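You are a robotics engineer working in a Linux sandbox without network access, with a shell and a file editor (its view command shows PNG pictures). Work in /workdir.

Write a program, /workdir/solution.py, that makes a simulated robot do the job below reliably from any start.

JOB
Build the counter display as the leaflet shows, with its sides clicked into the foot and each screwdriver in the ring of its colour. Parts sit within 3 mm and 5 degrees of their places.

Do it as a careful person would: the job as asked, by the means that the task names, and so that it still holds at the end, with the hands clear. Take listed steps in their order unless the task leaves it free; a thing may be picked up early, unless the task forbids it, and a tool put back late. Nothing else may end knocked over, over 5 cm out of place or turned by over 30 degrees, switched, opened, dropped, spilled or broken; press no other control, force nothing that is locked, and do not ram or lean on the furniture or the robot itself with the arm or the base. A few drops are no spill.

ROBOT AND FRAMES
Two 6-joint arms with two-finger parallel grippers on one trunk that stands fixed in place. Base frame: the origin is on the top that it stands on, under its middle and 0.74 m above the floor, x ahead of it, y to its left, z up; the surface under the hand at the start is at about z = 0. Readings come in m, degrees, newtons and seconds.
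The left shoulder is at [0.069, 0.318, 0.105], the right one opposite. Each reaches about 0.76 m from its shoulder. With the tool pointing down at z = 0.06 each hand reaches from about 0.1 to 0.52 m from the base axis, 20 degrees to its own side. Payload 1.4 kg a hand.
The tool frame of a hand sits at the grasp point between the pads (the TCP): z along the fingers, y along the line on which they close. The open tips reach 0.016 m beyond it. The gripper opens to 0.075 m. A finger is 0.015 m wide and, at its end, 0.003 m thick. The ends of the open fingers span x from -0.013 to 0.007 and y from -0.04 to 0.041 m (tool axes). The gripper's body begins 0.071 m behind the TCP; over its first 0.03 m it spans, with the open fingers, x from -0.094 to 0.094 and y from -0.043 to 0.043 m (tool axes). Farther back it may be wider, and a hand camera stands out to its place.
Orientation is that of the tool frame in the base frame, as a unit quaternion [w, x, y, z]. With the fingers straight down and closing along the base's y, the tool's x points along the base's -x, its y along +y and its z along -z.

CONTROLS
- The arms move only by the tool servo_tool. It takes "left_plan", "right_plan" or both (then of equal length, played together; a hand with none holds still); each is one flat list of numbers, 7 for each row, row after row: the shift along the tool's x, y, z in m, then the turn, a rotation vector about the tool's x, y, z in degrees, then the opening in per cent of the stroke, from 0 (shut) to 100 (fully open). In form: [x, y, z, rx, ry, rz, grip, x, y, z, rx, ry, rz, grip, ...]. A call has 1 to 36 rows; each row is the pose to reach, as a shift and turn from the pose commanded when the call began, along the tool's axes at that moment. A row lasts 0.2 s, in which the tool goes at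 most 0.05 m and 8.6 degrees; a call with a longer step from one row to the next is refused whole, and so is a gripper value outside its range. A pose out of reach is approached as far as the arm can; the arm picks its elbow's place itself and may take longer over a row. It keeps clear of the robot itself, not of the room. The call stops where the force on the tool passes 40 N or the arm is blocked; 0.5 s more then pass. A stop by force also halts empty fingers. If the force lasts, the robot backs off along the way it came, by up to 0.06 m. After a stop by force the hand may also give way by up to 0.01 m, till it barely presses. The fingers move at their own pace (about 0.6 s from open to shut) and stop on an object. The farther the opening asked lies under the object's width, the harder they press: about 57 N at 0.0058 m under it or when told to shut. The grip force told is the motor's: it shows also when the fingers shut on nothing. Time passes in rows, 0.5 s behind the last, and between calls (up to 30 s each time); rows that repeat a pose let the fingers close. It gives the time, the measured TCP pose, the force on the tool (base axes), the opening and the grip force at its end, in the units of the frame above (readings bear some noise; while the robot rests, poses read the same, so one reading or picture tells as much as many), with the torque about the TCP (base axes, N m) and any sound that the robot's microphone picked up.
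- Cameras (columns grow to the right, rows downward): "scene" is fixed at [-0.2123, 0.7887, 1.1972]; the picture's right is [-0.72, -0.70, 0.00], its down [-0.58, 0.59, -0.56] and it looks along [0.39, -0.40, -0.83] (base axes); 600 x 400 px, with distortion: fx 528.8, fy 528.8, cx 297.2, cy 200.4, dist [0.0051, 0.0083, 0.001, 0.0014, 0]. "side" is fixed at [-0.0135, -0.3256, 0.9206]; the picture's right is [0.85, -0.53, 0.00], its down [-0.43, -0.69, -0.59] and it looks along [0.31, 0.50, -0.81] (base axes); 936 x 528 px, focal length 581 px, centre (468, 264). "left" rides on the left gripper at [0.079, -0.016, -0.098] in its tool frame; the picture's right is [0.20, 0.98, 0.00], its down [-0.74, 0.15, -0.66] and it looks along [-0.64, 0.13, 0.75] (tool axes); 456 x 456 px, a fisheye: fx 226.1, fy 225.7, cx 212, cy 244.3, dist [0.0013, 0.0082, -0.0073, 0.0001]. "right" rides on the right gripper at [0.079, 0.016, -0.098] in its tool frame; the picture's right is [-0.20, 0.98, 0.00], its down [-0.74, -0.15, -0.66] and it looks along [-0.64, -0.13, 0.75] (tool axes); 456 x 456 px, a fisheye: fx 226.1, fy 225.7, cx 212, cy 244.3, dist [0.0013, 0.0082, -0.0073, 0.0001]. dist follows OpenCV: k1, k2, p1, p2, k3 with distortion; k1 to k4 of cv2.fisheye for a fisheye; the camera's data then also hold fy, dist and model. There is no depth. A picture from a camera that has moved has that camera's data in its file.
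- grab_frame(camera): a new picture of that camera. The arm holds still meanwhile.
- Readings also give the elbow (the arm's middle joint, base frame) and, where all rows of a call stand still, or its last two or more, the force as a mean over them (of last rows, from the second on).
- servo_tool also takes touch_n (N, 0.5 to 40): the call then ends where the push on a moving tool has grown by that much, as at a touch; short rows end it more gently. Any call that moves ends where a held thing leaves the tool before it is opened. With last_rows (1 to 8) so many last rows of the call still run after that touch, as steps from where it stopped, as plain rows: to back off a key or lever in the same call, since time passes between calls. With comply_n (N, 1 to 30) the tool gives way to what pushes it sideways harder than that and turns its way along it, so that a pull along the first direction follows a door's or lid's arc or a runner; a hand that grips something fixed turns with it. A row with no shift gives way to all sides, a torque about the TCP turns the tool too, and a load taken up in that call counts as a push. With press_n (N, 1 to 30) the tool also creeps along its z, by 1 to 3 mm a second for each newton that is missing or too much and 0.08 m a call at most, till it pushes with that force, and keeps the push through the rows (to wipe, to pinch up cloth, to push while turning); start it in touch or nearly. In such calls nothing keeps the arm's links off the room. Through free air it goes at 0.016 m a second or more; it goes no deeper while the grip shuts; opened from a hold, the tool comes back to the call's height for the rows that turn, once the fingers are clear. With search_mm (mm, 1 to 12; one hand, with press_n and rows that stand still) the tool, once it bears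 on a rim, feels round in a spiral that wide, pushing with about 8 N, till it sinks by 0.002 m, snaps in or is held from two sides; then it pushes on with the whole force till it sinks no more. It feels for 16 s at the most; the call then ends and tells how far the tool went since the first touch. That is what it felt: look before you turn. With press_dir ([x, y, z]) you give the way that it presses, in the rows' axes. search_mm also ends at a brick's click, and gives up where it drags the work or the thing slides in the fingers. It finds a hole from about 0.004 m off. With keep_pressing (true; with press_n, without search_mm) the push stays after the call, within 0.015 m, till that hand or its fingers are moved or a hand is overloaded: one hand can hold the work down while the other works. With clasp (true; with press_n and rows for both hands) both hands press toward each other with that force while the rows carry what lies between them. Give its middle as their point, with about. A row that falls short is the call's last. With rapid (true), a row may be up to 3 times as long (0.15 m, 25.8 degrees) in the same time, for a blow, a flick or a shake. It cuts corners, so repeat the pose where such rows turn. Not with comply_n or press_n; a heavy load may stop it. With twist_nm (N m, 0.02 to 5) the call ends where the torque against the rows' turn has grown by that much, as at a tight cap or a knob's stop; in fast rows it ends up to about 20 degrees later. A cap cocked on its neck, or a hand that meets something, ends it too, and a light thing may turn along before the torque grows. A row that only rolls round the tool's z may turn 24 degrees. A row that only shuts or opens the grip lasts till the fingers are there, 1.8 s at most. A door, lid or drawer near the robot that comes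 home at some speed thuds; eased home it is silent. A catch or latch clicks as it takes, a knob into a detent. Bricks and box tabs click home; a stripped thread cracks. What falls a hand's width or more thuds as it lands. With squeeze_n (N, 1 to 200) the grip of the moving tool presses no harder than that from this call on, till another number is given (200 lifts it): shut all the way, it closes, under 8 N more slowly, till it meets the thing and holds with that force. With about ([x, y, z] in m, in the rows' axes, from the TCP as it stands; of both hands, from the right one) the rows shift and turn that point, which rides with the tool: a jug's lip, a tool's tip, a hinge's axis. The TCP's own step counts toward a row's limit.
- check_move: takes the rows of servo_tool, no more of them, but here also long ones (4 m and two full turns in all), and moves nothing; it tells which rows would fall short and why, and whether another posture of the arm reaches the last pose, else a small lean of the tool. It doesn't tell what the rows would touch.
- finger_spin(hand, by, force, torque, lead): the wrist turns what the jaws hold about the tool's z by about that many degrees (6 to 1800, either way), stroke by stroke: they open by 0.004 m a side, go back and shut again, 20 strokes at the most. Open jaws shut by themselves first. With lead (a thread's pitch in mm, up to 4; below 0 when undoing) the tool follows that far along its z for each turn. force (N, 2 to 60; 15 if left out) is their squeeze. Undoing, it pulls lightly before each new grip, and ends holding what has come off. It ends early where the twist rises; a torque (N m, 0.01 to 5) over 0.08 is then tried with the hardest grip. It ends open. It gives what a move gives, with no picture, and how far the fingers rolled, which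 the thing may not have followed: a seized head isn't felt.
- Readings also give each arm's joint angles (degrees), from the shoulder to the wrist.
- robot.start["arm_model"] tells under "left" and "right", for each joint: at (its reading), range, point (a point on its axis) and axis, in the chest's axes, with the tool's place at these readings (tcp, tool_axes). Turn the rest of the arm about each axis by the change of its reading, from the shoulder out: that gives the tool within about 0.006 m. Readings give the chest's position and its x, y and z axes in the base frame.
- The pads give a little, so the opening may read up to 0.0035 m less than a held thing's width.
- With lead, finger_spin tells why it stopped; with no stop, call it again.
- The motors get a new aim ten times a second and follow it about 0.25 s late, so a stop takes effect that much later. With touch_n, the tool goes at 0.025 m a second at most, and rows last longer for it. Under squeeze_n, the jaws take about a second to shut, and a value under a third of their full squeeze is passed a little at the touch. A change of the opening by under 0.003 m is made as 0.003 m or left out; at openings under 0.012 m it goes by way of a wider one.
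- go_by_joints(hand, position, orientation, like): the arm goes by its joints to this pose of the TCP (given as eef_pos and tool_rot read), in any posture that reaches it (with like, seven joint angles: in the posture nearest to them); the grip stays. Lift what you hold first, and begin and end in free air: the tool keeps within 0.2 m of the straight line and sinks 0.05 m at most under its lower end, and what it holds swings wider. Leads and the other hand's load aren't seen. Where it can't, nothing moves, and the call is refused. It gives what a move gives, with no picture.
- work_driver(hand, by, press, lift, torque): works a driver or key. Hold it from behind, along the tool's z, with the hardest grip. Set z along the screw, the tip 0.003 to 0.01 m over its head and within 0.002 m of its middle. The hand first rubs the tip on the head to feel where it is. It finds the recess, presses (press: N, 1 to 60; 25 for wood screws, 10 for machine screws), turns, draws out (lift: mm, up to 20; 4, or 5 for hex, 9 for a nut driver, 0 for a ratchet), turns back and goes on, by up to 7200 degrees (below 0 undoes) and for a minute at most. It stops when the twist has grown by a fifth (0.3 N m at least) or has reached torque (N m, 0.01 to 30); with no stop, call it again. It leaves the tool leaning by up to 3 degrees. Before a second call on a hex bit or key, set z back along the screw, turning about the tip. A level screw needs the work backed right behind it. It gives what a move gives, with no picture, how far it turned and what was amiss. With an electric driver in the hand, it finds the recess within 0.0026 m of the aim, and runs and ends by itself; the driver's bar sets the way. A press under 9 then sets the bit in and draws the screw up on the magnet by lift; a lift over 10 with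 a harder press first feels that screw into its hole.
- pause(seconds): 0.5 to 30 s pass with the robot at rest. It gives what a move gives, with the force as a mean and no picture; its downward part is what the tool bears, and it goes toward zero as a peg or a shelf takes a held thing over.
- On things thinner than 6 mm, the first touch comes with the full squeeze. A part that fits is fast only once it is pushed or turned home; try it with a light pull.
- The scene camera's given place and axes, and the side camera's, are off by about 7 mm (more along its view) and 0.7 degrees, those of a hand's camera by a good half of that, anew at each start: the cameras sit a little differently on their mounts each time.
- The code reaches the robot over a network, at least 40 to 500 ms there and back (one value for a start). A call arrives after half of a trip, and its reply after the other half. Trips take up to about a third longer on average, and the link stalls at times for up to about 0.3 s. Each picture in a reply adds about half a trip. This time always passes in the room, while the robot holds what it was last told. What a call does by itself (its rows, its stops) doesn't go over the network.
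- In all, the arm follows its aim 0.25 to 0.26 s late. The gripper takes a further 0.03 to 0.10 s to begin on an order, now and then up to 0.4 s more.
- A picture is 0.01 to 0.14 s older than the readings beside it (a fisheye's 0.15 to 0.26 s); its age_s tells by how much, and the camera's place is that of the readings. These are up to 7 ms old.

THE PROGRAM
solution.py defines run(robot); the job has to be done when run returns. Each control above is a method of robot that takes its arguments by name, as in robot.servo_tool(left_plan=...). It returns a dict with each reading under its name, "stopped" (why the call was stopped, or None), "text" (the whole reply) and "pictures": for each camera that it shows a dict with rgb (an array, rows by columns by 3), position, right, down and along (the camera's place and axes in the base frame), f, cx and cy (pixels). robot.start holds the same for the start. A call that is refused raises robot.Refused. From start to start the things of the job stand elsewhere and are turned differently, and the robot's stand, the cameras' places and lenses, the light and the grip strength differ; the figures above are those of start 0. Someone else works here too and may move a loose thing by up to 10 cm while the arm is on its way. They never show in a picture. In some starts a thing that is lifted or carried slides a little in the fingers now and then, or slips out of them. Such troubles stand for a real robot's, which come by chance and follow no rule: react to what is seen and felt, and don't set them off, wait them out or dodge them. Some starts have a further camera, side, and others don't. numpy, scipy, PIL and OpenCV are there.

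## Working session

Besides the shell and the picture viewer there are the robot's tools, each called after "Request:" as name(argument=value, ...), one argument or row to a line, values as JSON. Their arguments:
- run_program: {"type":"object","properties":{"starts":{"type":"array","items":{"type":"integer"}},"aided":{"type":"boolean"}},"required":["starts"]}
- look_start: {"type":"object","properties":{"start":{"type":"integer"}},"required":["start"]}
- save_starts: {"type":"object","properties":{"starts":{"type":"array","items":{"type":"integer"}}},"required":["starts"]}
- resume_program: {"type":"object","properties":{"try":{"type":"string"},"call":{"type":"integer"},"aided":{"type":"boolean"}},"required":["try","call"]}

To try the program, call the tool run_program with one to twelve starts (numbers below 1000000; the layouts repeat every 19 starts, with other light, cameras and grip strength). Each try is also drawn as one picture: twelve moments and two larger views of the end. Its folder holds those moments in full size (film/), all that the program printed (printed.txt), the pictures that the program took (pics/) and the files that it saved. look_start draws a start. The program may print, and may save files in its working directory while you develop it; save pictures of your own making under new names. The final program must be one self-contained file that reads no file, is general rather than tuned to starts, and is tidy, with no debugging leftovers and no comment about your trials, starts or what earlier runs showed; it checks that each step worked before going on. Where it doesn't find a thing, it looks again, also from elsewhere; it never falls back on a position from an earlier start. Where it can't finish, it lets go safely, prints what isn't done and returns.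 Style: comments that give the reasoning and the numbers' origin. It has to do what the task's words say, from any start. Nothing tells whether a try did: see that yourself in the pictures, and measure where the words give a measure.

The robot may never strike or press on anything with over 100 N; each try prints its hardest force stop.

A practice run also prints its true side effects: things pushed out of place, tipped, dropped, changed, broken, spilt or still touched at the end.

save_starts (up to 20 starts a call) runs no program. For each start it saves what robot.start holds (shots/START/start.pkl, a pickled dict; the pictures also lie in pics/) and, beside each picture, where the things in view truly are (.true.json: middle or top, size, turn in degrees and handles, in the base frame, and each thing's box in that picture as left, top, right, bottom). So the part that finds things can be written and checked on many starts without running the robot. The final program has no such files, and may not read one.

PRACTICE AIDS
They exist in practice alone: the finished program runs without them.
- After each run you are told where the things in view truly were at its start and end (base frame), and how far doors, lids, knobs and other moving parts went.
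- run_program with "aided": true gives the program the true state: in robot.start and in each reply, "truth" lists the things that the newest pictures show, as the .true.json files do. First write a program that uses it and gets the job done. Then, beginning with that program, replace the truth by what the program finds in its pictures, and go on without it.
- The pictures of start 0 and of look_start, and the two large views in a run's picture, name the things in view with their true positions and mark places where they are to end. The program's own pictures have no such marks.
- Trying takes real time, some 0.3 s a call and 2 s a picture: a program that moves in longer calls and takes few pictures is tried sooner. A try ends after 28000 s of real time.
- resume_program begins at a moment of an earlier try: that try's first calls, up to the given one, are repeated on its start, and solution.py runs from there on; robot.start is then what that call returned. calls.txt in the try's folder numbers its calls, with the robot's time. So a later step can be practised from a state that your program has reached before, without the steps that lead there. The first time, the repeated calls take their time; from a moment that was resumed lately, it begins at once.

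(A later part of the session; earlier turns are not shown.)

```bash
cd /workdir; cat dev/build.sh; wc -l src/*; cat src/a_geometry.py src/b_shapes.py
```

```text
#!/bin/bash
# usage: build.sh [main.py]  -> solution.py with debug hooks; no argument: final
cd /workdir
python3 - "$@" <<'P'
import glob,sys
s='\n\n'.join(open(f).read() for f in sorted(glob.glob('src/*.py')))
if len(sys.argv)>1: s+=open('dev/debug.py').read()+'\n'+open(sys.argv[1]).read()
exec(compile(s,'solution.py','exec'),{});open('solution.py','w').write(s)
P
   193 src/a_geometry.py
   270 src/b_shapes.py
   691 src/c_vision.py
   148 src/d_planner.py
   221 src/e_robot.py
   338 src/f_grasps.py
   229 src/g_handling.py
   453 src/h_job.py
  2543 total
import contextlib
import itertools

import cv2
import numpy as np
from scipy.spatial.transform import Rotation

MM = 0.001
HANDS = ("left", "right")


class Trouble(Exception):
    """A step did not work out; the text says what was seen or felt."""


class HeldUp(Trouble):
    """Something kept the arm from its aim."""


# ---------------------------------------------------------------------------------------------
# Poses (4 x 4, m and degrees; most helpers also take stacks of them)
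# ---------------------------------------------------------------------------------------------

def turn(axis, degrees):
    """Pose that turns about axis 0, 1 or 2."""
    angle = np.radians(degrees)
    i, j = (axis + 1) % 3, (axis + 2) % 3
    out = np.zeros(np.shape(angle) + (4, 4))
    out[..., 3, 3] = out[..., axis, axis] = 1
    out[..., i, i] = out[..., j, j] = np.cos(angle)
    out[..., j, i] = np.sin(angle)
    out[..., i, j] = -np.sin(angle)
    return out


def shift(x=0.0, y=0.0, z=0.0):
    offset = np.stack(np.broadcast_arrays(x, y, z), -1)
    out = np.zeros(offset.shape[:-1] + (4, 4)) + np.eye(4)
    out[..., :3, 3] = offset
    return out


def inverse(pose):
    return np.linalg.inv(pose)


def carry(pose, points):
    """The points (n x 3) moved by the pose or by each pose of a stack."""
    return np.asarray(points, float) @ np.swapaxes(pose[..., :3, :3], -1, -2) + (
        pose[..., None, :3, 3] if np.ndim(points) > 1 else pose[..., :3, 3])


def from_step(step):
    """Pose from six numbers: shift (m) and rotation vector (rad)."""
    step = np.asarray(step, float)
    out = shift(step[..., 0], step[..., 1], step[..., 2])
    out[..., :3, :3] = Rotation.from_rotvec(step[..., 3:]).as_matrix()
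    return out


def to_step(pose):
    return np.concatenate([pose[..., :3, 3], Rotation.from_matrix(pose[..., :3, :3]).as_rotvec()], -1)


def gap(a, b):
    """How far two poses lie apart: m and degrees."""
    step = to_step(inverse(a) @ b)
    return np.linalg.norm(step[..., :3], axis=-1), np.degrees(np.linalg.norm(step[..., 3:], axis=-1))


def stride(a, b):
    """The gap as one length: a degree moves the far ends of the hand and its load by about 3 mm."""
    far, turned = gap(a, b)
    return np.maximum(far, 0.003 * turned)


def between(a, b, shares):
    """Poses on the straight way from a to b."""
    return a @ from_step(np.multiply.outer(shares, to_step(inverse(a) @ b)))


def adjoint(pose):
    """Takes a small step (see from_step) in the pose's own axes to one in the outer axes."""
    out = np.zeros((6, 6))
    out[:3, :3] = out[3:, 3:] = pose[:3, :3]
    out[:3, 3:] = np.cross(pose[:3, 3], pose[:3, :3].T).T
    return out


def spread(mm, degrees):
    """Standard deviations of a step; each argument is one number or three."""
    return np.r_[np.broadcast_to(mm, 3) * MM, np.radians(np.broadcast_to(degrees, 3))]


def heading(direction):
    return np.degrees(np.arctan2(direction[..., 1], direction[..., 0]))


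def wrap(degrees):
    return (degrees + 180) % 360 - 180


def unit(vectors):
    return vectors / np.maximum(np.linalg.norm(vectors, axis=-1, keepdims=True), 1e-12)


def ramp(x, zero, one):
    return np.clip((x - zero) / (one - zero), 0, 1)


def box_distance(local, half):
    beyond = np.abs(local) - half
    return np.linalg.norm(np.maximum(beyond, 0), axis=-1) + np.minimum(beyond.max(-1), 0)


def grid(*axes):
    """All combinations of the given values, one flat array for each argument."""
    return [a.ravel() for a in np.meshgrid(*axes, indexing="ij")]


# ---------------------------------------------------------------------------------------------
# Kinematics. Lengths and ranges are those of robot.start["arm_model"] with its joints put upright.
# Joints: base yaw, shoulder, elbow, wrist pitch, wrist yaw, roll, in the same sense for both arms.
# ---------------------------------------------------------------------------------------------

SHOULDER_OUT, UPPER_ARM, FOREARM, FOREARM_RISE, WRIST = 0.02, 0.264, 0.245, 0.06, 0.074
WRIST_TO_TCP = shift(0.044, 0, 0.1663)
DOWN = turn(1, 180)
JOINT_LOW = np.array([-148.0, -88, 2, -88, -88, -118])
JOINT_HIGH = np.array([148.0, 118, 175, 88, 88, 118])


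def link_poses(base, q):
    """Poses of turret, upper arm, forearm, wrist and tool."""
    turret = base @ turn(2, q[..., 0])
    upper = turret @ shift(SHOULDER_OUT) @ turn(1, q[..., 1])
    fore = upper @ shift(z=UPPER_ARM) @ turn(1, q[..., 2] - 90)
    wrist = fore @ shift(FOREARM, 0, FOREARM_RISE) @ turn(1, q[..., 3] - 90)
    tool = wrist @ shift(z=-WRIST) @ turn(0, -q[..., 4]) @ DOWN @ turn(2, q[..., 5]) @ WRIST_TO_TCP
    return turret, upper, fore, wrist, tool


def joint_axes(base, q):
    """The steps of the tool in base axes (see from_step) for one radian of each joint: 6 x 6."""
    turret, upper, fore, wrist, tool = link_poses(base, q)
    centre = wrist @ shift(z=-WRIST)
    frames = [(turret, 2, 1), (upper, 1, 1), (fore, 1, 1), (wrist, 1, 1), (centre, 0, -1),
              (tool @ inverse(WRIST_TO_TCP), 2, 1)]
    return np.stack([sign * adjoint(frame)[:, 3 + axis] for frame, axis, sign in frames], 1)


def weight_torques(q):
    """Rough torques (N m) of the arm's own weight on its joints; only their trend matters."""
    shoulder, fore, pitch = np.radians(np.moveaxis(np.cumsum(q[..., 1:4], -1), -1, 0))
    yaw, roll = np.radians(q[..., 4]), np.radians(q[..., 5])
    on_pitch = np.sin(pitch) * (0.8 + 0.45 * np.cos(yaw))
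    on_elbow = on_pitch + 4.0 * np.sin(fore) - 1.1 * np.cos(fore)
    return np.stack([0 * yaw, on_elbow + 7.2 * np.sin(shoulder), on_elbow, on_pitch, 0.45 * np.cos(pitch) * np.sin(yaw),
                     -0.07 * np.sin(pitch) * np.sin(roll)], -1)


def solve_joints(base, tool):
    """Joint angles (elbow up) for a tool pose, and the degrees left to the nearest limit."""
    tool = inverse(base) @ tool
    centre = (tool @ inverse(WRIST_TO_TCP))[..., :3, 3]
    yaw = heading(centre)
    along = (turn(2, -yaw) @ tool)[..., :3, 2]
    wrist_yaw = -np.degrees(np.arcsin(np.clip(along[..., 1], -1, 1)))
    pitch = (np.arctan2(along[..., 0], along[..., 2]) + 0.5) % (2 * np.pi) - 0.5
    radius = np.hypot(centre[..., 0], centre[..., 1])
    out = radius - SHOULDER_OUT - WRIST * np.sin(pitch)
    up = centre[..., 2] - WRIST * np.cos(pitch)
    fore = np.hypot(FOREARM, FOREARM_RISE)
    cosine = (out ** 2 + up ** 2 - UPPER_ARM ** 2 - fore ** 2) / (2 * UPPER_ARM * fore)
    bend = np.arccos(np.clip(cosine, -1, 1))
    shoulder = np.degrees(np.arctan2(out, up) - np.arctan2(fore * np.sin(bend), UPPER_ARM + fore * np.cos(bend)))
    elbow = np.degrees(bend + np.arctan2(FOREARM_RISE, FOREARM))
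    pitch = np.degrees(pitch)
    rest = inverse(turn(2, yaw) @ turn(1, pitch - 180) @ turn(0, -wrist_yaw) @ DOWN) @ tool
    q = np.stack([yaw, shoulder, elbow, pitch - shoulder - elbow, wrist_yaw, heading(rest[..., :3, 0])], -1)
    return q, np.where(cosine < 1, joint_room(q), -1.0)


def joint_room(q):
    """Degrees to the nearest limit. Postures near the singular ones (elbow stretched, wrist turned
    square, wrist over the base axis) count as limits: small tool moves need wide joint moves there.
    For the same reason, the roll's room counts the less the farther the wrist is turned."""
    room = np.minimum(q - JOINT_LOW, JOINT_HIGH - q)
    room = np.minimum(room.min(-1), room[..., 5] * np.cos(np.radians(q[..., 4])))
    shoulder, fore, pitch = np.radians(np.moveaxis(np.cumsum(q[..., 1:4], -1), -1, 0))
    radius = (SHOULDER_OUT + UPPER_ARM * np.sin(shoulder) + FOREARM * np.sin(fore)
              - FOREARM_RISE * np.cos(fore) + WRIST * np.sin(pitch))
    return np.minimum.reduce([room, (q[..., 2] - 25) / 2, 78 - np.abs(q[..., 4]), (radius - 0.09) * 300])


# ---------------------------------------------------------------------------------------------
# Shapes, in mm. Outer sizes are the parts' own; details were measured in rectified close-ups.
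# ---------------------------------------------------------------------------------------------

PURPLE, WOOD, RED, BLUE, YELLOW, GREEN, ORANGE, STEEL, BLACK, PAPER = range(10)
# Kinds of edge: between two faces, round a dark opening, between two colours on one face, and one
# that is always seen against the background.
RIM, OPENING, PRINT, OUTLINE = range(4)


class Shape:
    """What the cameras and the planner know of a thing."""

    def __init__(self):
        self.edges = np.zeros((0, 14))   # point, tangent, the normals of both faces, colour, kind
        self.probes = np.zeros((0, 5))   # point, colour, +1 where that colour must be and -1 where not
        self.boxes = np.zeros((0, 2, 3))  # middle, half size
        self.shrink = 0.6 * MM           # the boxes hide the thing's own edges only this far inside
        self.proof = 0.7                 # the share of its edges that a picture must bear out
        self.flat = False                # a plain thin board, with its faces toward x
        self.stances = [(np.eye(4), spread(0.1, 0.05))]   # how it may rest, and how exactly

    def edge(self, a, b, normal, other, colour, kind=RIM, spacing=4.0):
        """Samples along a straight edge. For an opening or a print, `other` points away from the colour."""
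        a, b = np.asarray(a, float), np.asarray(b, float)
        length = np.linalg.norm(b - a)
        count = max(1, int(length / spacing))
        points = a + np.outer(np.linspace(0, 1, count + 2)[1:-1], b - a)
        rest = np.r_[(b - a) / length, unit(np.asarray(normal, float)), unit(np.asarray(other, float)), colour, kind]
        self.edges = np.vstack([self.edges, np.c_[points * MM, np.tile(rest, (count, 1))]])

    def outline(self, corners, normal, colour, kind, spacing=4.0, hole=False):
        """A closed line on a face, anticlockwise about its normal; the colour lies outside a hole."""
        corners = np.asarray(corners, float)
        for a, b in zip(corners, np.roll(corners, -1, 0)):
            self.edge(a, b, normal, np.cross(b - a, normal) * (-1 if hole else 1), colour, kind, spacing)

    def prism(self, corners, depth, colour, spacing=4.0):
        """A flat part: corners of one face, anticlockwise about `depth`, which leads to the other."""
        corners, depth = np.asarray(corners, float), np.asarray(depth, float)
        outward = unit(np.cross(np.roll(corners, -1, 0) - corners, depth))
        for k, (a, b) in enumerate(zip(corners, np.roll(corners, -1, 0))):
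            if np.linalg.norm(b - a) > 4:
                self.edge(a, b, -depth, outward[k], colour, spacing=spacing)
                self.edge(a + depth, b + depth, depth, outward[k], colour, spacing=spacing)
            if np.cross(outward[k - 1], outward[k]) @ depth > 0:
                self.edge(a, a + depth, outward[k - 1], outward[k], colour, spacing=min(spacing, 3.0))

    def loft(self, profile, sides, colour, spacing=3.0):
        """A faceted round part about z from (z, radius) pairs, with corners on the y axis."""
        angles = np.radians(90 + 360 * np.arange(sides) / sides)
        spokes = np.c_[np.cos(angles), np.sin(angles), np.zeros(sides)]
        rings = [spokes * radius + [0, 0, z] for z, radius in profile]
        for low, high in zip(rings, rings[1:]):
            faces = np.cross(np.roll(low, -1, 0) - low, high - low)
            for k in range(sides):
                self.edge(low[k], high[k], faces[k - 1], faces[k], colour, spacing=spacing)
        return rings

    def box(self, low, high):
        low, high = np.array(low) * MM, np.array(high) * MM
        self.boxes = np.concatenate([self.boxes, [[(low + high) / 2, np.abs(high - low) / 2]]])

    def probe(self, x, y, z, colour, sign=1):
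        points = np.stack(grid(x, y, z), -1) * MM
        self.probes = np.vstack([self.probes, np.c_[points, np.tile([colour, sign], (len(points), 1))]])

    def skin(self, spacing=0.012):
        """Points all over the boxes, for the planner."""
        out = []
        for middle, half in self.boxes:
            axes = [np.linspace(-h, h, int(2 * h / spacing) + 2) for h in half]
            points = np.stack(grid(*axes), -1)
            out.append(middle + points[(np.abs(points) > half - 1e-6).sum(1) >= 2])
        return np.vstack(out)


def rectangle(half_x, half_y, z, y=0.0):
    return [(-half_x, y - half_y, z), (half_x, y - half_y, z), (half_x, y + half_y, z), (-half_x, y + half_y, z)]


def circle(radius, y, z, sides):
    """A polygon whose sides touch the circle at their middles, where the samples lie."""
    angles = np.linspace(0, 2 * np.pi, sides, endpoint=False)
    radius = radius / np.cos(np.pi / sides)
    return np.c_[radius * np.cos(angles), y + radius * np.sin(angles), np.full(sides, z)]


def board(half_x, half_y, height, colour, spacing):
    shape = Shape()
    shape.prism(rectangle(half_x, half_y, 0), (0, 0, height), colour, spacing)
    shape.box((-half_x, -half_y, 0), (half_x, half_y, height))
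    return shape


# The display's axes: x to its back, y to the left as seen from the front, z up.
SIDE_Y, FOOT_TOP, RAIL_TOP, REST_TOP = 110, 26, 14, 25
TAB_DEPTH, TENON_HEIGHT, POST_TOP, FORK_X, FORK_BOTTOM = 19, 16, 170, 51, 136
STEPS = {"three-hole rail": (12, 96), "two-hole rail": (-38, 48)}   # tenon's x, step's height on the side
# Ring colours and their y, as in the leaflet's view from above.
RINGS = {"three-hole rail": {RED: 72, BLUE: 0, YELLOW: -72}, "two-hole rail": {GREEN: 38, ORANGE: -38}}
DRIVERS = {"yellow driver": YELLOW, "blue driver": BLUE, "red driver": RED,   # in the leaflet's order
           "orange driver": ORANGE, "green driver": GREEN}
# The rest's slots, as the poses of what stands in them.
IN_REST = {"first side": shift(-0.04, 0.07, REST_TOP * MM), "second side": shift(-0.04, 0, REST_TOP * MM),
           "sign": shift(0, -0.07, 0.005) @ turn(2, 90)}


def foot_shape():
    shape = board(66, 130, FOOT_TOP, PURPLE, 5)
    for y in (-SIDE_Y, SIDE_Y):
        shape.outline(rectangle(35.3, 4.9, FOOT_TOP, y), (0, 0, 1), PURPLE, OPENING, 2.5, hole=True)
    shape.probe(np.linspace(-58, 58, 5), [-123, -90, -45, 0, 45, 90, 123], FOOT_TOP, PURPLE)
    shape.probe([-80, 80], np.linspace(-120, 120, 7), FOOT_TOP / 2, PURPLE, -1)
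    shape.probe(np.linspace(-55, 55, 4), [-144, 144], FOOT_TOP / 2, PURPLE, -1)
    return shape


def rail_shape(rings):
    shape = board(20, 128, RAIL_TOP, WOOD, 4)
    for y in (-SIDE_Y, SIDE_Y):
        shape.outline(rectangle(10.3, 4.9, RAIL_TOP, y), (0, 0, 1), WOOD, OPENING, 2.5, hole=True)
    for colour, y in rings.items():
        shape.outline(circle(18, y, RAIL_TOP, 28), (0, 0, 1), colour, PRINT)
        shape.outline(circle(5.5, y, RAIL_TOP, 8), (0, 0, 1), colour, PRINT, hole=True)
        shape.probe([-9, 9], [y - 9, y + 9], RAIL_TOP, colour)
        shape.probe([-12, 12], y, RAIL_TOP, colour)
        shape.probe(0, [y - 12, y + 12], RAIL_TOP, colour)
        shape.probe([-12, 12], [y - 25, y + 25], RAIL_TOP, WOOD)
    shape.probe([-14, 14], [-122, -100, 100, 122], RAIL_TOP, WOOD)
    shape.probe([-32, 32], np.linspace(-120, 120, 7), RAIL_TOP / 2, WOOD, -1)
    shape.probe(0, [-140, 140], RAIL_TOP / 2, WOOD, -1)
    return shape


def side_shape():
    """The origin lies midway between the shoulders that sit on the foot."""
    def tenon(x, z):
        top = z + TENON_HEIGHT
        return [(x - 10, z), (x - 10, top - 2), (x - 8, top), (x + 8, top), (x + 10, top - 2), (x + 10, z)]

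    profile = [(-62, 0), (-62, 48), *tenon(*STEPS["two-hole rail"]), (-14, 48), (-14, 96),
               *tenon(*STEPS["three-hole rail"]), (40, 96), (40, POST_TOP), (46, POST_TOP), (48, POST_TOP - 3),
               (48, FORK_BOTTOM), (54, FORK_BOTTOM), (54, POST_TOP - 3), (56, POST_TOP), (62, POST_TOP), (62, 0),
               (35, 0), (35, 3 - TAB_DEPTH), (32, -TAB_DEPTH), (-32, -TAB_DEPTH), (-35, 3 - TAB_DEPTH), (-35, 0)]
    shape = Shape()
    shape.stances = [(shift(z=REST_TOP * MM), spread(0.7, (2.5, 0.5, 0)))]   # it can lean in its slot
    shape.prism([(x, -4.5, z) for x, z in profile], (0, 9, 0), WOOD, 3.5)
    for x0, x1, z0, z1 in [(-35, 35, -TAB_DEPTH, 0), (-62, 62, 0, 48), (-14, 62, 48, 96), (-48, -28, 48, 64),
                           (2, 22, 96, 112), (40, 62, 96, POST_TOP)]:
        shape.box((x0, -4.5, z0), (x1, 4.5, z1))
    shape.probe([-56, -30, 0, 30, 56], 0, [8, 40], WOOD)
    shape.probe([-7, 25, 56], 0, [65, 90], WOOD)
    shape.probe([46, 56], 0, [110, 130], WOOD)
    shape.probe([44, 58], 0, [150, 165], WOOD)
    shape.probe(-38, 0, 57, WOOD)
    shape.probe(12, 0, 105, WOOD)
    for x, z in [(-72, 35), (-60, 62), (-38, 78), (-26, 90), (-10, 110), (12, 126), (28, 140), (28, 165),
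                 (51, 182), (73, 165), (73, 130), (73, 95), (73, 60)]:
        shape.probe(x, 0, z, WOOD, -1)
    return shape


def sign_shape():
    """The origin lies at the middle of the lower edge. Both faces bear the same print."""
    shape = board(2.5, 130, 110, PURPLE, 5)
    shape.flat, shape.stances = True, [(shift(z=5 * MM), spread(0.7, (0.3, 2.5, 0)))]
    shape.probe(0, np.linspace(-118, 118, 7), [22, 98], PURPLE)
    shape.probe(0, [-118, 118], [47, 72], PURPLE)
    shape.probe(0, np.linspace(-118, 118, 7), 120, PURPLE, -1)
    shape.probe(0, [-140, 140], [30, 60, 95], PURPLE, -1)
    return shape


def rest_shape():
    shape = board(138, 88, REST_TOP, WOOD, 6)
    shape.probe(np.linspace(-128, 128, 6), [-40, 35, 80], REST_TOP, WOOD)
    shape.probe([-152, 152], np.linspace(-75, 75, 4), 12, WOOD, -1)
    shape.probe(np.linspace(-120, 120, 5), [-102, 102], 12, WOOD, -1)
    return shape


def driver_shape(colour, stubby):
    """z runs from the handle's front face toward its butt; lying on a flat, x is up."""
    butt, shaft, blade, radius = (56, 40, 13, 3.0) if stubby else (100, 100, 12, 2.75)
    handle = [(0, 9.2), (0.06 * butt, 14.4), (0.12 * butt, 14.4), (0.3 * butt, 11), (0.52 * butt, 14.4), (butt - 7, 14.4)]
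    shape = Shape()
    shape.shaft, shape.butt, shape.shrink = shaft * MM, butt * MM, 5 * MM
    shape.stances = [(shift(z=12.5 * MM) @ turn(1, -90), spread(0.3, (2, 0.5, 0)))]
    rings = shape.loft(handle, 6, colour)
    for k in range(6):
        for ring, inner, kind in ((rings[0], rings[1], RIM), (rings[-1], rings[-2], PRINT)):
            along = ring[k] - ring[k - 1]
            face = np.cross(along, (inner[k] - ring[k]) * (1 if kind == RIM else -1))
            shape.edge(ring[k - 1], ring[k], face, (0, 0, -1 if kind == RIM else 1), colour, kind, 3)
    shape.loft([(blade - shaft, radius), (0, radius)], 12, STEEL, 4)
    shape.loft([(1 - shaft, radius - 0.8), (blade - shaft, radius - 0.4)], 12, BLACK, 2)
    shape.box((-12.5, -14.4, 0), (12.5, 14.4, butt))
    shape.box((-radius, -radius, -shaft), (radius, radius, 0))
    for z in np.linspace(6, butt - 13, 6):
        shape.probe(0, [-7, 7], z, colour)
        shape.probe(0, [-22, 22], z, colour, -1)
    shape.probe(0, [-7, 7], [-14, butt + 8], colour, -1)
    return shape


LEAFLET_LEAN = 26.8   # an A3 sheet (297 mm) that stands 265 mm high


def leaflet_shape():
    """The origin lies at the middle of the lower edge, z up the sheet, x into it."""
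    shape = Shape()
    shape.outline([(0, 210, 1), (0, -210, 1), (0, -210, 297), (0, 210, 297)], (-1, 0, 0), PAPER, PRINT, 8)
    shape.stances = [(turn(1, LEAFLET_LEAN), spread(1, (0.2, 1, 0)))]
    shape.proof = 0.45   # it hardly stands out from the wall
    shape.box((0, -210, 0), (3, 210, 297))
    shape.probe(0, [-195, -10, 20, 195], [8, 40, 80], PAPER)
    shape.probe(0, np.linspace(-190, 190, 7), -14, PAPER, -1)
    shape.probe(0, [-224, 224], [10, 40], PAPER, -1)
    shape.probe(0, np.linspace(-155, -45, 5), 76, PURPLE)
    shape.probe(0, [-150, -50], 30, WOOD)
    shape.probe(0, np.linspace(-155, -45, 5), [7, 105], PURPLE, -1)
    return shape


def finger_shape(width):
    """The outlines of both fingers in the tool's axes, measured in the hand cameras' pictures."""
    corners = np.array([(-53.6, 2.5, -40.4), (-17.8, 0.06, -0.85), (-4.2, 0, 14.4), (7, 0, 14.3),
                        (6.8, 2.76, 13.9), (7.2, 7.3, -13.1), (7.3, 22.4, -49.5)])
    outward = [(0, -1, 0), (0, -1, 0), (0, -1, 1), (0, 0, 1), (0, 1, 0), (0, 1, 0)]
    shape = Shape()
    for mirror in ([1, 1, 1], [1, -1, 1]):
        line = (corners + [0, width / MM / 2, 0]) * mirror
        for a, b, away in zip(line, line[1:], outward):
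            shape.edge(a, b, (0, 0, 0), np.multiply(away, mirror), BLACK, OUTLINE, 3)
    return shape


def arm_boxes(width):
    """What hides things from a camera: boxes round each link of link_poses."""
    turret, upper, fore, wrist, tool = [Shape() for _ in range(5)]
    turret.box((-45, -45, -105), (55, 45, 35))
    upper.box((-38, -45, -30), (38, 45, 300))
    fore.box((-35, -40, -35), (275, 40, 95))
    wrist.box((-35, -35, -105), (105, 35, 35))
    tool.box((-95, -57, -92), (8, 57, -60))
    tool.box((-95, -32, -210), (-10, 32, -92))
    for side in (-1, 1):
        for back, thick, low, high in [(-18, 6, 0, 16), (-32, 9, -15, 0), (-46, 16, -30, -15),
                                       (-60, 22, -45, -30), (-88, 28, -62, -45)]:
            tool.box((back, side * width / MM / 2, low), (8.5, side * (width / MM / 2 + thick), high))
    return [link.boxes for link in (turret, upper, fore, wrist, tool)]


def arm_spheres(width):
    """Spheres (middle and radius, m) that fill the upper arm, forearm, wrist and hand."""
    upper = [(0, 0, z, 42) for z in (150, 210, 264)]
    fore = [(40, 0, 40, 38), *((x, 0, 60, 34) for x in (90, 130, 170, 210, 245))]
    wrist = [(0, 0, -40, 30), (0, 0, -74, 32), (45, 0, -74, 32), (75, 0, -74, 32)]
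    hand = [(x, y, -82, 15) for x in (-80, -56, -32, -8) for y in (-30, -10, 10, 30)]
    hand += [(-44, 0, z, 30) for z in (-110, -135, -160)] + [(-80, 0, -103, 20)]
    hand += [(x, 0, -126, 13) for x in (0, 20, 40, 60)]
    for side in (-1, 1):
        for z, back, thick in [(13.5, -6, 4), (7, -12, 4.5), (0, -18, 5.2), (-8, -25, 6.6), (-17, -33, 9),
                               (-27, -42, 13), (-39, -53, 18), (-52, -70, 23), (-63, -94, 22)]:
            hand += [(x, side * (width / MM + thick) / 2, z, thick / 2)
                     for x in np.linspace(back + thick / 2, 7.5 - thick / 2, 4)]
    return [np.array(spheres) * MM for spheres in (upper, fore, wrist, hand)]
```

```bash
cd /workdir; sed -n 1,360p src/c_vision.py
```

```text
# ---------------------------------------------------------------------------------------------
# Pictures
# ---------------------------------------------------------------------------------------------

# ln(red / green) and ln(blue / green) of each material once the table is made grey, the share of
# that which is left where the surface shines, and the scatter.
COLOURS = {PURPLE: (0.95, 0.62, 0.4, 0.16), WOOD: (0.27, -0.45, 0.65, 0.1), RED: (1.4, -0.3, 0.55, 0.2),
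           BLUE: (-0.55, 0.72, 0.5, 0.17), YELLOW: (0.25, -1.8, 0.47, 0.17), GREEN: (-0.9, -0.68, 0.55, 0.18),
           ORANGE: (0.75, -0.85, 0.7, 0.13), PAPER: (0.05, -0.08, 0.0, 0.1)}


def chroma(rgb):
    logs = np.log(rgb + 3)   # the 3 counts keep the grain of dark pixels from looking like colour
    return logs[..., ::2] - logs[..., 1:2]


def sample(image, pixels):
    """Interpolated values at pixels (rows x columns x 2)."""
    return cv2.remap(image, pixels.astype(np.float32), None, cv2.INTER_LINEAR, borderMode=cv2.BORDER_REPLICATE)


def hidden(eye, points, boxes):
    """Which points lie behind one of the boxes (a stack of poses, and half sizes)."""
    poses, half = boxes
    local = inverse(poses)
    start = carry(local, eye)[:, None].astype(np.float32)
    way = carry(local, points).astype(np.float32) - start
    way[way == 0] = 1e-9
    middle, reach = -start / way, np.abs(half[:, None].astype(np.float32) / way)
    enter, leave = (middle - reach).max(-1), (middle + reach).min(-1)
    return ((enter < leave) & (enter < 1) & (enter > 0)).any(0)


class Picture:
    def __init__(self, camera, data):
        self.camera, self.data = camera, data
        self.fisheye = data.get("model") == "fisheye"
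        self.rgb = data["rgb"].astype(np.float32)
        self.tones = np.sqrt(self.rgb)   # evens out the grain between light and dark
        self.maps = {}

    def pixels(self, local):
        """Where points in the camera's axes are drawn."""
        data, k = self.data, self.data.get("dist", np.zeros(5))
        x, y, z = np.moveaxis(local, -1, 0)
        if self.fisheye:
            radius = np.hypot(x, y) + 1e-12
            angle = np.minimum(np.arctan2(radius, z), 1.4)
            scale = angle * np.polyval([*k[3::-1], 1], angle * angle) / radius
            x, y = x * scale, y * scale
        else:
            x, y = np.clip([x, y] / np.maximum(z, 1e-3), -2, 2)
            square = x * x + y * y
            scale = np.polyval([k[4], k[1], k[0], 1], square)
            x, y = (x * scale + 2 * k[2] * x * y + k[3] * (square + 2 * x * x),
                    y * scale + 2 * k[3] * x * y + k[2] * (square + 2 * y * y))
        return np.stack([data["f"] * x + data["cx"], data.get("fy", data["f"]) * y + data["cy"]], -1)

    def within(self, pixels, margin=3):
        size = np.array(self.rgb.shape[1::-1])
        inside = ((pixels > margin) & (pixels < size - 1 - margin)).all(-1)
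        if self.fisheye:   # the corners beyond the lens's circle are black
            inside &= np.linalg.norm(pixels - size / 2, axis=-1) < 0.52 * size[0] - margin
        return inside

    def balance(self, eye):
        """Takes the colour cast off: the table, gathered over this camera's pictures, is grey."""
        table = np.stack(grid(np.arange(0.05, 0.5, 0.02), np.arange(-0.4, 0.5, 0.02), 0.0), -1)
        pixels = self.pixels(carry(inverse(eye), table))
        smooth = cv2.GaussianBlur(self.rgb, (0, 0), 0.6)
        seen = sample(smooth, pixels[None])[0][self.within(pixels)]
        greys = chroma(seen)[(np.abs(chroma(seen)).max(-1) < 0.25) & (seen.min(-1) > 55)]
        self.camera.greys = np.vstack([self.camera.greys, greys])[:3000]
        self.chroma = chroma(smooth) - np.median(self.camera.greys, 0).astype(np.float32)
        self.light = smooth.max(-1)

    def likeness(self, colour):
        """How well each pixel fits the material: 0 to 1."""
        if colour not in self.maps:
            grey = ramp(np.abs(self.chroma).max(-1), 0.45, 0.25)
            if colour == BLACK:
                value = grey * ramp(self.light, 90, 60)
            elif colour == STEEL:
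                value = grey
            else:
                a, b, faded, scatter = COLOURS[colour]
                share = np.clip(self.chroma @ np.float32([a, b]) / (a * a + b * b), faded, 1.3)
                miss = np.hypot(self.chroma[..., 0] - share * a, self.chroma[..., 1] - share * b)
                value = ramp(miss, 1.6 * scatter, 0.7 * scatter)
                if colour == PAPER:
                    value = value * ramp(self.light / np.median(self.light[self.light > 55]), 1.05, 1.3)
            self.maps[colour] = value.astype(np.float32)
        return self.maps[colour]

    def probe(self, shape, poses, eye, boxes):
        """For each pose of a stack: how much of the shape's colours the picture shows (-1 to 1),
        and the share of its probes that are in view."""
        pixels = self.pixels(carry(inverse(eye) @ poses, shape.probes[:, :3]))
        seen = self.within(pixels) & (sample(self.blocked(eye, boxes), pixels) < 0.5)
        total, share = np.zeros((2, len(poses)))
        colours, signs = shape.probes[:, 3:].T
        wanted = np.unique(colours[signs > 0])
        for colour in wanted:
            values = sample(self.likeness(int(colour)), pixels)
            inner, outer = (colours == colour) & (signs > 0), (colours == colour) & (signs < 0)
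            total += ((2 * values - 1) * seen)[:, inner].mean(1)
            share += seen[:, inner].mean(1)
            if outer.any():
                total -= (values * seen)[:, outer].mean(1)
        return total / len(wanted), share / len(wanted)

    def blocked(self, eye, boxes):
        """A mask of what the arms cover."""
        if "arms" not in self.maps:
            mask = np.zeros(self.rgb.shape[:2], np.float32)
            spread = np.stack(grid(*[np.linspace(-1, 1, 4)] * 3), -1)
            for pose, half in zip(*boxes):
                local = carry(inverse(eye) @ pose, spread * half)
                if (local[:, 2] > 0.02).sum() > 8:
                    cv2.fillConvexPoly(mask, cv2.convexHull(self.pixels(local[local[:, 2] > 0.02]).astype(np.int32)), 1)
            self.maps["arms"] = mask
        return self.maps["arms"]

    def trace(self, pixels, normals, reach, colours, kinds):
        """Looks along each normal, `reach` pixels either way, for the edge that is expected there.
        Gives how far out it lies and how clear it is (0 to 1)."""
        steps = np.arange(-np.ceil(reach.max()) - 3, np.ceil(reach.max()) + 3.1, 0.5)
        lines = pixels[:, None] + steps[:, None] * normals[:, None]
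        along = (normals[:, ::-1] * [1, -1])[:, None]
        tones = sum(sample(self.tones, lines + k * along) for k in (-0.8, 0, 0.8)) / 3
        change = cv2.GaussianBlur(tones[:, 2:] - tones[:, :-2], (5, 1), 1.0)[:, 4:-4]
        contrast = np.linalg.norm(change, axis=-1)
        like = np.zeros(lines.shape[:2], np.float32)
        for colour in np.unique(colours):
            like[colours == colour] = sample(self.likeness(int(colour)), lines[colours == colour])
        inner = np.maximum(like[:, 2:-8], like[:, :-10] * 0.8)
        outer = np.minimum(like[:, 8:-2], like[:, 10:])
        kind, darker = kinds[:, None], change.sum(-1) < 0
        fits = np.select([kind == RIM, kind == OPENING, colours[:, None] == STEEL],
                         [0.7 * np.maximum(inner, outer) * (0.4 + 0.6 * np.minimum(inner, outer)), inner * darker, 0.7],
                         inner * (1 - 0.55 * outer))
        peak = np.zeros_like(fits, bool)
        peak[:, 1:-1] = (contrast[:, 1:-1] >= contrast[:, :-2]) & (contrast[:, 1:-1] > contrast[:, 2:])
        steps = steps[5:-5]
        clear = peak * fits * ramp(contrast, 0.12, 0.4) * (0.6 + 0.4 * ramp(contrast, 0.4, 2.0))
        clear = clear * (np.abs(steps) <= reach[:, None])
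        best = np.clip((clear * np.exp(-0.7 * (steps / reach[:, None]) ** 2)).argmax(1), 1, len(steps) - 2)
        rows = np.arange(len(best))
        before, at, after = (contrast[rows, best + k] for k in (-1, 0, 1))
        fine = np.clip(0.5 * (before - after) / np.minimum(before - 2 * at + after, -1e-6), -0.5, 0.5)
        return steps[best] + 0.5 * fine, clear[rows, best]


# ---------------------------------------------------------------------------------------------
# What is known of the room. One Kalman filter holds the things, the cameras and the arms' own
# errors, so that each picture of any thing also tells where the hand truly is.
# ---------------------------------------------------------------------------------------------

SLOP = spread(1.2, 0.3)   # how far a hand lies from where the model of its arm's errors puts it


class Node:
    """A camera or a thing: its pose in its parent's axes (or the base's), known only roughly."""

    def __init__(self, world, name, parent=None, pose=None, shape=None, sigma=np.zeros(6)):
        self.world, self.name, self.parent, self.pose, self.shape = world, name, parent, pose, shape
        self.span = world.allot(self, sigma)
        self.greys = np.zeros((1, 2))
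        self.lost = None   # where it last was, while it is missing
        self.tried = []    # the arms and holds with which it was reached for

    def place(self):
        own = self.pose @ from_step(self.world.trial[self.span][:6])
        return self.parent.place() @ own if self.parent else own

    def slope(self):
        """The node's step in base axes for each of the filter's unknowns."""
        out = self.parent.slope() if self.parent else np.zeros((6, len(self.world.trial)))
        out[:, self.span] += adjoint(self.place())
        return out

    def commit(self):
        if self.pose is not None:
            self.pose = self.pose @ from_step(self.world.trial[self.span][:6])

    def loosen(self, sigma, about=np.eye(4)):
        """Allows for an unseen move about a frame given in the node's axes."""
        span, root = slice(self.span.start, self.span.start + 6), adjoint(about) * sigma
        self.world.cover[span, span] += root @ root.T

    def reset(self, parent, pose, sigma):
        self.parent, self.pose, self.lost = parent, pose, None
        self.world.cover[self.span] = self.world.cover[:, self.span] = 0
        self.loosen(sigma)

    def attach(self, parent):
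        """Gives the node another parent; its place and what is known of it stay."""
        place, change = self.place(), np.eye(len(self.world.trial))
        change[self.span] = adjoint(inverse(place)) @ (self.slope() - (parent.slope() if parent else 0))
        self.world.cover = change @ self.world.cover @ change.T
        self.parent, self.pose = parent, inverse(parent.place()) @ place if parent else place

    def turn_over(self, symmetry):
        """Swaps the pose for one that looks the same."""
        change = np.eye(len(self.world.trial))
        change[self.span, self.span] = adjoint(inverse(symmetry))
        self.pose, self.world.cover = self.pose @ symmetry, change @ self.world.cover @ change.T

    def settle(self, stance, sigma):
        """Takes it as measured that the thing rests in this stance: at that height and level."""
        self.attach(None)
        world, frame = self.world, self.place() @ inverse(stance)
        level = shift(*frame[:2, 3]) @ turn(2, heading(frame[:3, 0]))
        rows = (adjoint(inverse(level)) @ self.slope())[2:5] / sigma[2:5, None]
        gain = np.linalg.solve(rows @ world.cover @ rows.T + np.eye(3), rows @ world.cover).T
        world.trial = -gain @ (to_step(inverse(level) @ frame)[2:5] / sigma[2:5])
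        world.commit(world.cover - gain @ rows @ world.cover)

    def lose(self, fallen=False):
        """Marks the thing as missing. Unless it has fallen, its old place stays out of bounds."""
        self.lost = self.place()
        if fallen:
            self.parent = self.pose = None

    def distance(self, points):
        """How far each point lies from the thing's boxes."""
        local = carry(inverse(self.place()), points)[..., None, :] - self.shape.boxes[:, 0]
        return box_distance(local, self.shape.boxes[:, 1]).min(-1)

    def pose_in(self, ancestor):
        return np.eye(4) if self is ancestor else self.parent.pose_in(ancestor) @ self.pose

    def root(self):
        return self.parent.root() if self.parent else self

    def rides(self, other):
        return self is other or (self.parent is not None and self.parent.rides(other))


class Arm(Node):
    """The tool's true pose. Behind a small leftover step (the node's own pose), the unknowns are
    each joint's zero error, each joint's sag per N m, and a step of the whole arm."""

    def __init__(self, world, hand, start):
        sigma = np.r_[SLOP, np.radians([1, 1, 1, 3, 3, 3]), np.radians([0, 0.1, 0.2, 0.6, 0.6, 0.6]), spread(5, 0.5)]
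        super().__init__(world, hand, None, np.eye(4), None, sigma)
        self.errors = np.r_[np.zeros(6), np.radians([0, 0.05, 0.15, 0.4, 0.6, 0.6]), np.zeros(6)]
        self.base = shift(0.06, 0.3 if hand == "left" else -0.3, 0.1051)
        # Pointing down, the tips are off by millimetres though the angles are off by degrees: the
        # arm's step largely undoes the zero errors there.
        usual = self.base @ shift(0.3, 0, -0.05) @ DOWN
        axes, tie = joint_axes(self.base, solve_joints(self.base, usual)[0]), np.eye(len(sigma))
        tie[18:21, 6:12] = -(axes[:3] + np.cross(axes[3:].T, usual[:3, 3]).T)
        world.cover[self.span, self.span] = (tie * sigma) @ (tie * sigma).T
        self.read_joints = None
        self.note(start)
        self.aim = self.command = self.read
        # Only the mount is taken from a picture's data: its place and the tool's reading are about
        # 1 mm apart, so mixing the two would spoil every aim.
        self.camera = Node(world, hand, self, inverse(self.read) @ camera_pose(start["pictures"][hand]), sigma=spread(3, 0.3))

    def note(self, reply):
        """Takes a new reading. The farther the joints went, the less of the leftover step stays."""
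        w, x, y, z = reply[self.name + "_tool_rot"]
        self.read, self.width = shift(*reply[self.name + "_eef_pos"]), reply[self.name + "_width"]
        self.read[:3, :3] = Rotation.from_quat([x, y, z, w]).as_matrix()
        joints = solve_joints(self.base, self.read)[0]
        if self.read_joints is not None:
            self.slacken(np.exp(-np.linalg.norm(joints - self.read_joints) / 40))
        self.read_joints = joints

    def slacken(self, keep):
        own = slice(self.span.start, self.span.start + 6)
        self.pose = from_step(keep * to_step(self.pose))
        self.world.cover[own] *= keep
        self.world.cover[:, own] *= keep
        self.loosen(SLOP * np.sqrt(1 - keep ** 2))

    def truth(self, read_joints):
        """The base and joint angles that put a faultless arm's tool where this one's truly is."""
        zero, sag, step = (self.errors + self.world.trial[self.span][6:]).reshape(3, 6)
        return self.base @ from_step(step), read_joints + np.degrees(zero + sag * weight_torques(read_joints))

    def tool(self, read_joints):
        return link_poses(*self.truth(read_joints))[-1] @ super().place()

    def place(self):
        return self.tool(self.read_joints)

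    def links(self, read_joints):
        """The links as they stand between the fixed shoulder and the tool's true pose."""
        tool = self.tool(read_joints)
        return [*link_poses(self.base, solve_joints(self.base, tool)[0])[:-1], tool]

    def room(self, read_joints):
        """Degrees to the nearest limit: the commands end at the read angles, the joints at their true ones."""
        return np.minimum(joint_room(read_joints), solve_joints(self.base, self.tool(read_joints))[1])

    def solve(self, tool):
        """The joint readings at which the tool truly has this pose, and their room to the limits."""
        read = true = solve_joints(self.truth(self.read_joints)[0], tool @ inverse(self.pose))[0]
        for _ in range(2):
            read = read + true - self.truth(read)[1]
        return read, np.minimum(joint_room(read), solve_joints(self.base, tool)[1])

    def slope(self):
        base, joints = self.truth(self.read_joints)
        axes, out = joint_axes(base, joints), np.zeros((6, len(self.world.trial)))
        out[:, self.span] = np.c_[adjoint(self.place()), axes, axes * weight_torques(self.read_joints), adjoint(base)]
        return out

    def commit(self):
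        super().commit()
        self.errors = self.errors + self.world.trial[self.span][6:]

    def boxes(self, joints=None):
        links = self.links(self.read_joints if joints is None else joints)
        return gather([(pose, boxes, 0) for pose, boxes in zip(links, arm_boxes(self.width))])


def camera_pose(data):
    out = shift(*data["position"])
    out[:3, :3] = Rotation.from_matrix(np.c_[data["right"], data["down"], data["along"]]).as_matrix()
    return out


def gather(items):
    """Poses and half sizes of all boxes, from (pose, boxes, shrink) triples."""
    return (np.concatenate([pose @ shift(*boxes[:, 0].T) for pose, boxes, _ in items]),
            np.concatenate([np.maximum(boxes[:, 1] - shrink, 1e-5) for _, boxes, shrink in items]))


def join(*boxes):
    return tuple(np.concatenate(part) for part in zip(*boxes))


class Sight:
    """The edges of one thing that a picture should show, and how the picture bears them out."""

    def __init__(self, picture, thing, shape, eye, boxes):
        self.picture, self.thing = picture, thing
        relative = inverse(eye) @ thing.place()
        edges = shape.edges
        toward = unit(inverse(relative)[:3, 3] - edges[:, :3])
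        # Edge-on, a board's edges lie so close that they get mixed up, which feigns a move within its plane.
        self.edge_on = shape.flat and np.abs(toward[:, 0]).mean() < 0.25
        first, second = (edges[:, 6:9] * toward).sum(1), (edges[:, 9:12] * toward).sum(1)
        kinds, rim = edges[:, 13].copy(), edges[:, 13] == RIM
        outline = rim & (first * second < 0)
        crease = rim & (np.minimum(first, second) > 0.15) & ((edges[:, 6:9] * edges[:, 9:12]).sum(1) < 0.3)
        kinds[outline] = OUTLINE
        keep = (kinds == OUTLINE) | crease | (~rim & (first > 0.2))
        # Round a hole the colour lies outside, so `away` always leads off the colour.
        away = edges[:, 9:12] + edges[:, 6:9] * rim[:, None] * np.where(outline, 1, -1)[:, None]
        local = carry(relative, edges[:, :3])
        pixels = picture.pixels(local)
        tangent = (picture.pixels(local + 1e-4 * edges[:, 3:6] @ relative[:3, :3].T) - pixels) / 1e-4
        length = np.linalg.norm(tangent, axis=1)
        facing = keep.sum()
        keep &= picture.within(pixels, 5) & (local[:, 2] > 0.01) & (length > 1e-3)
```

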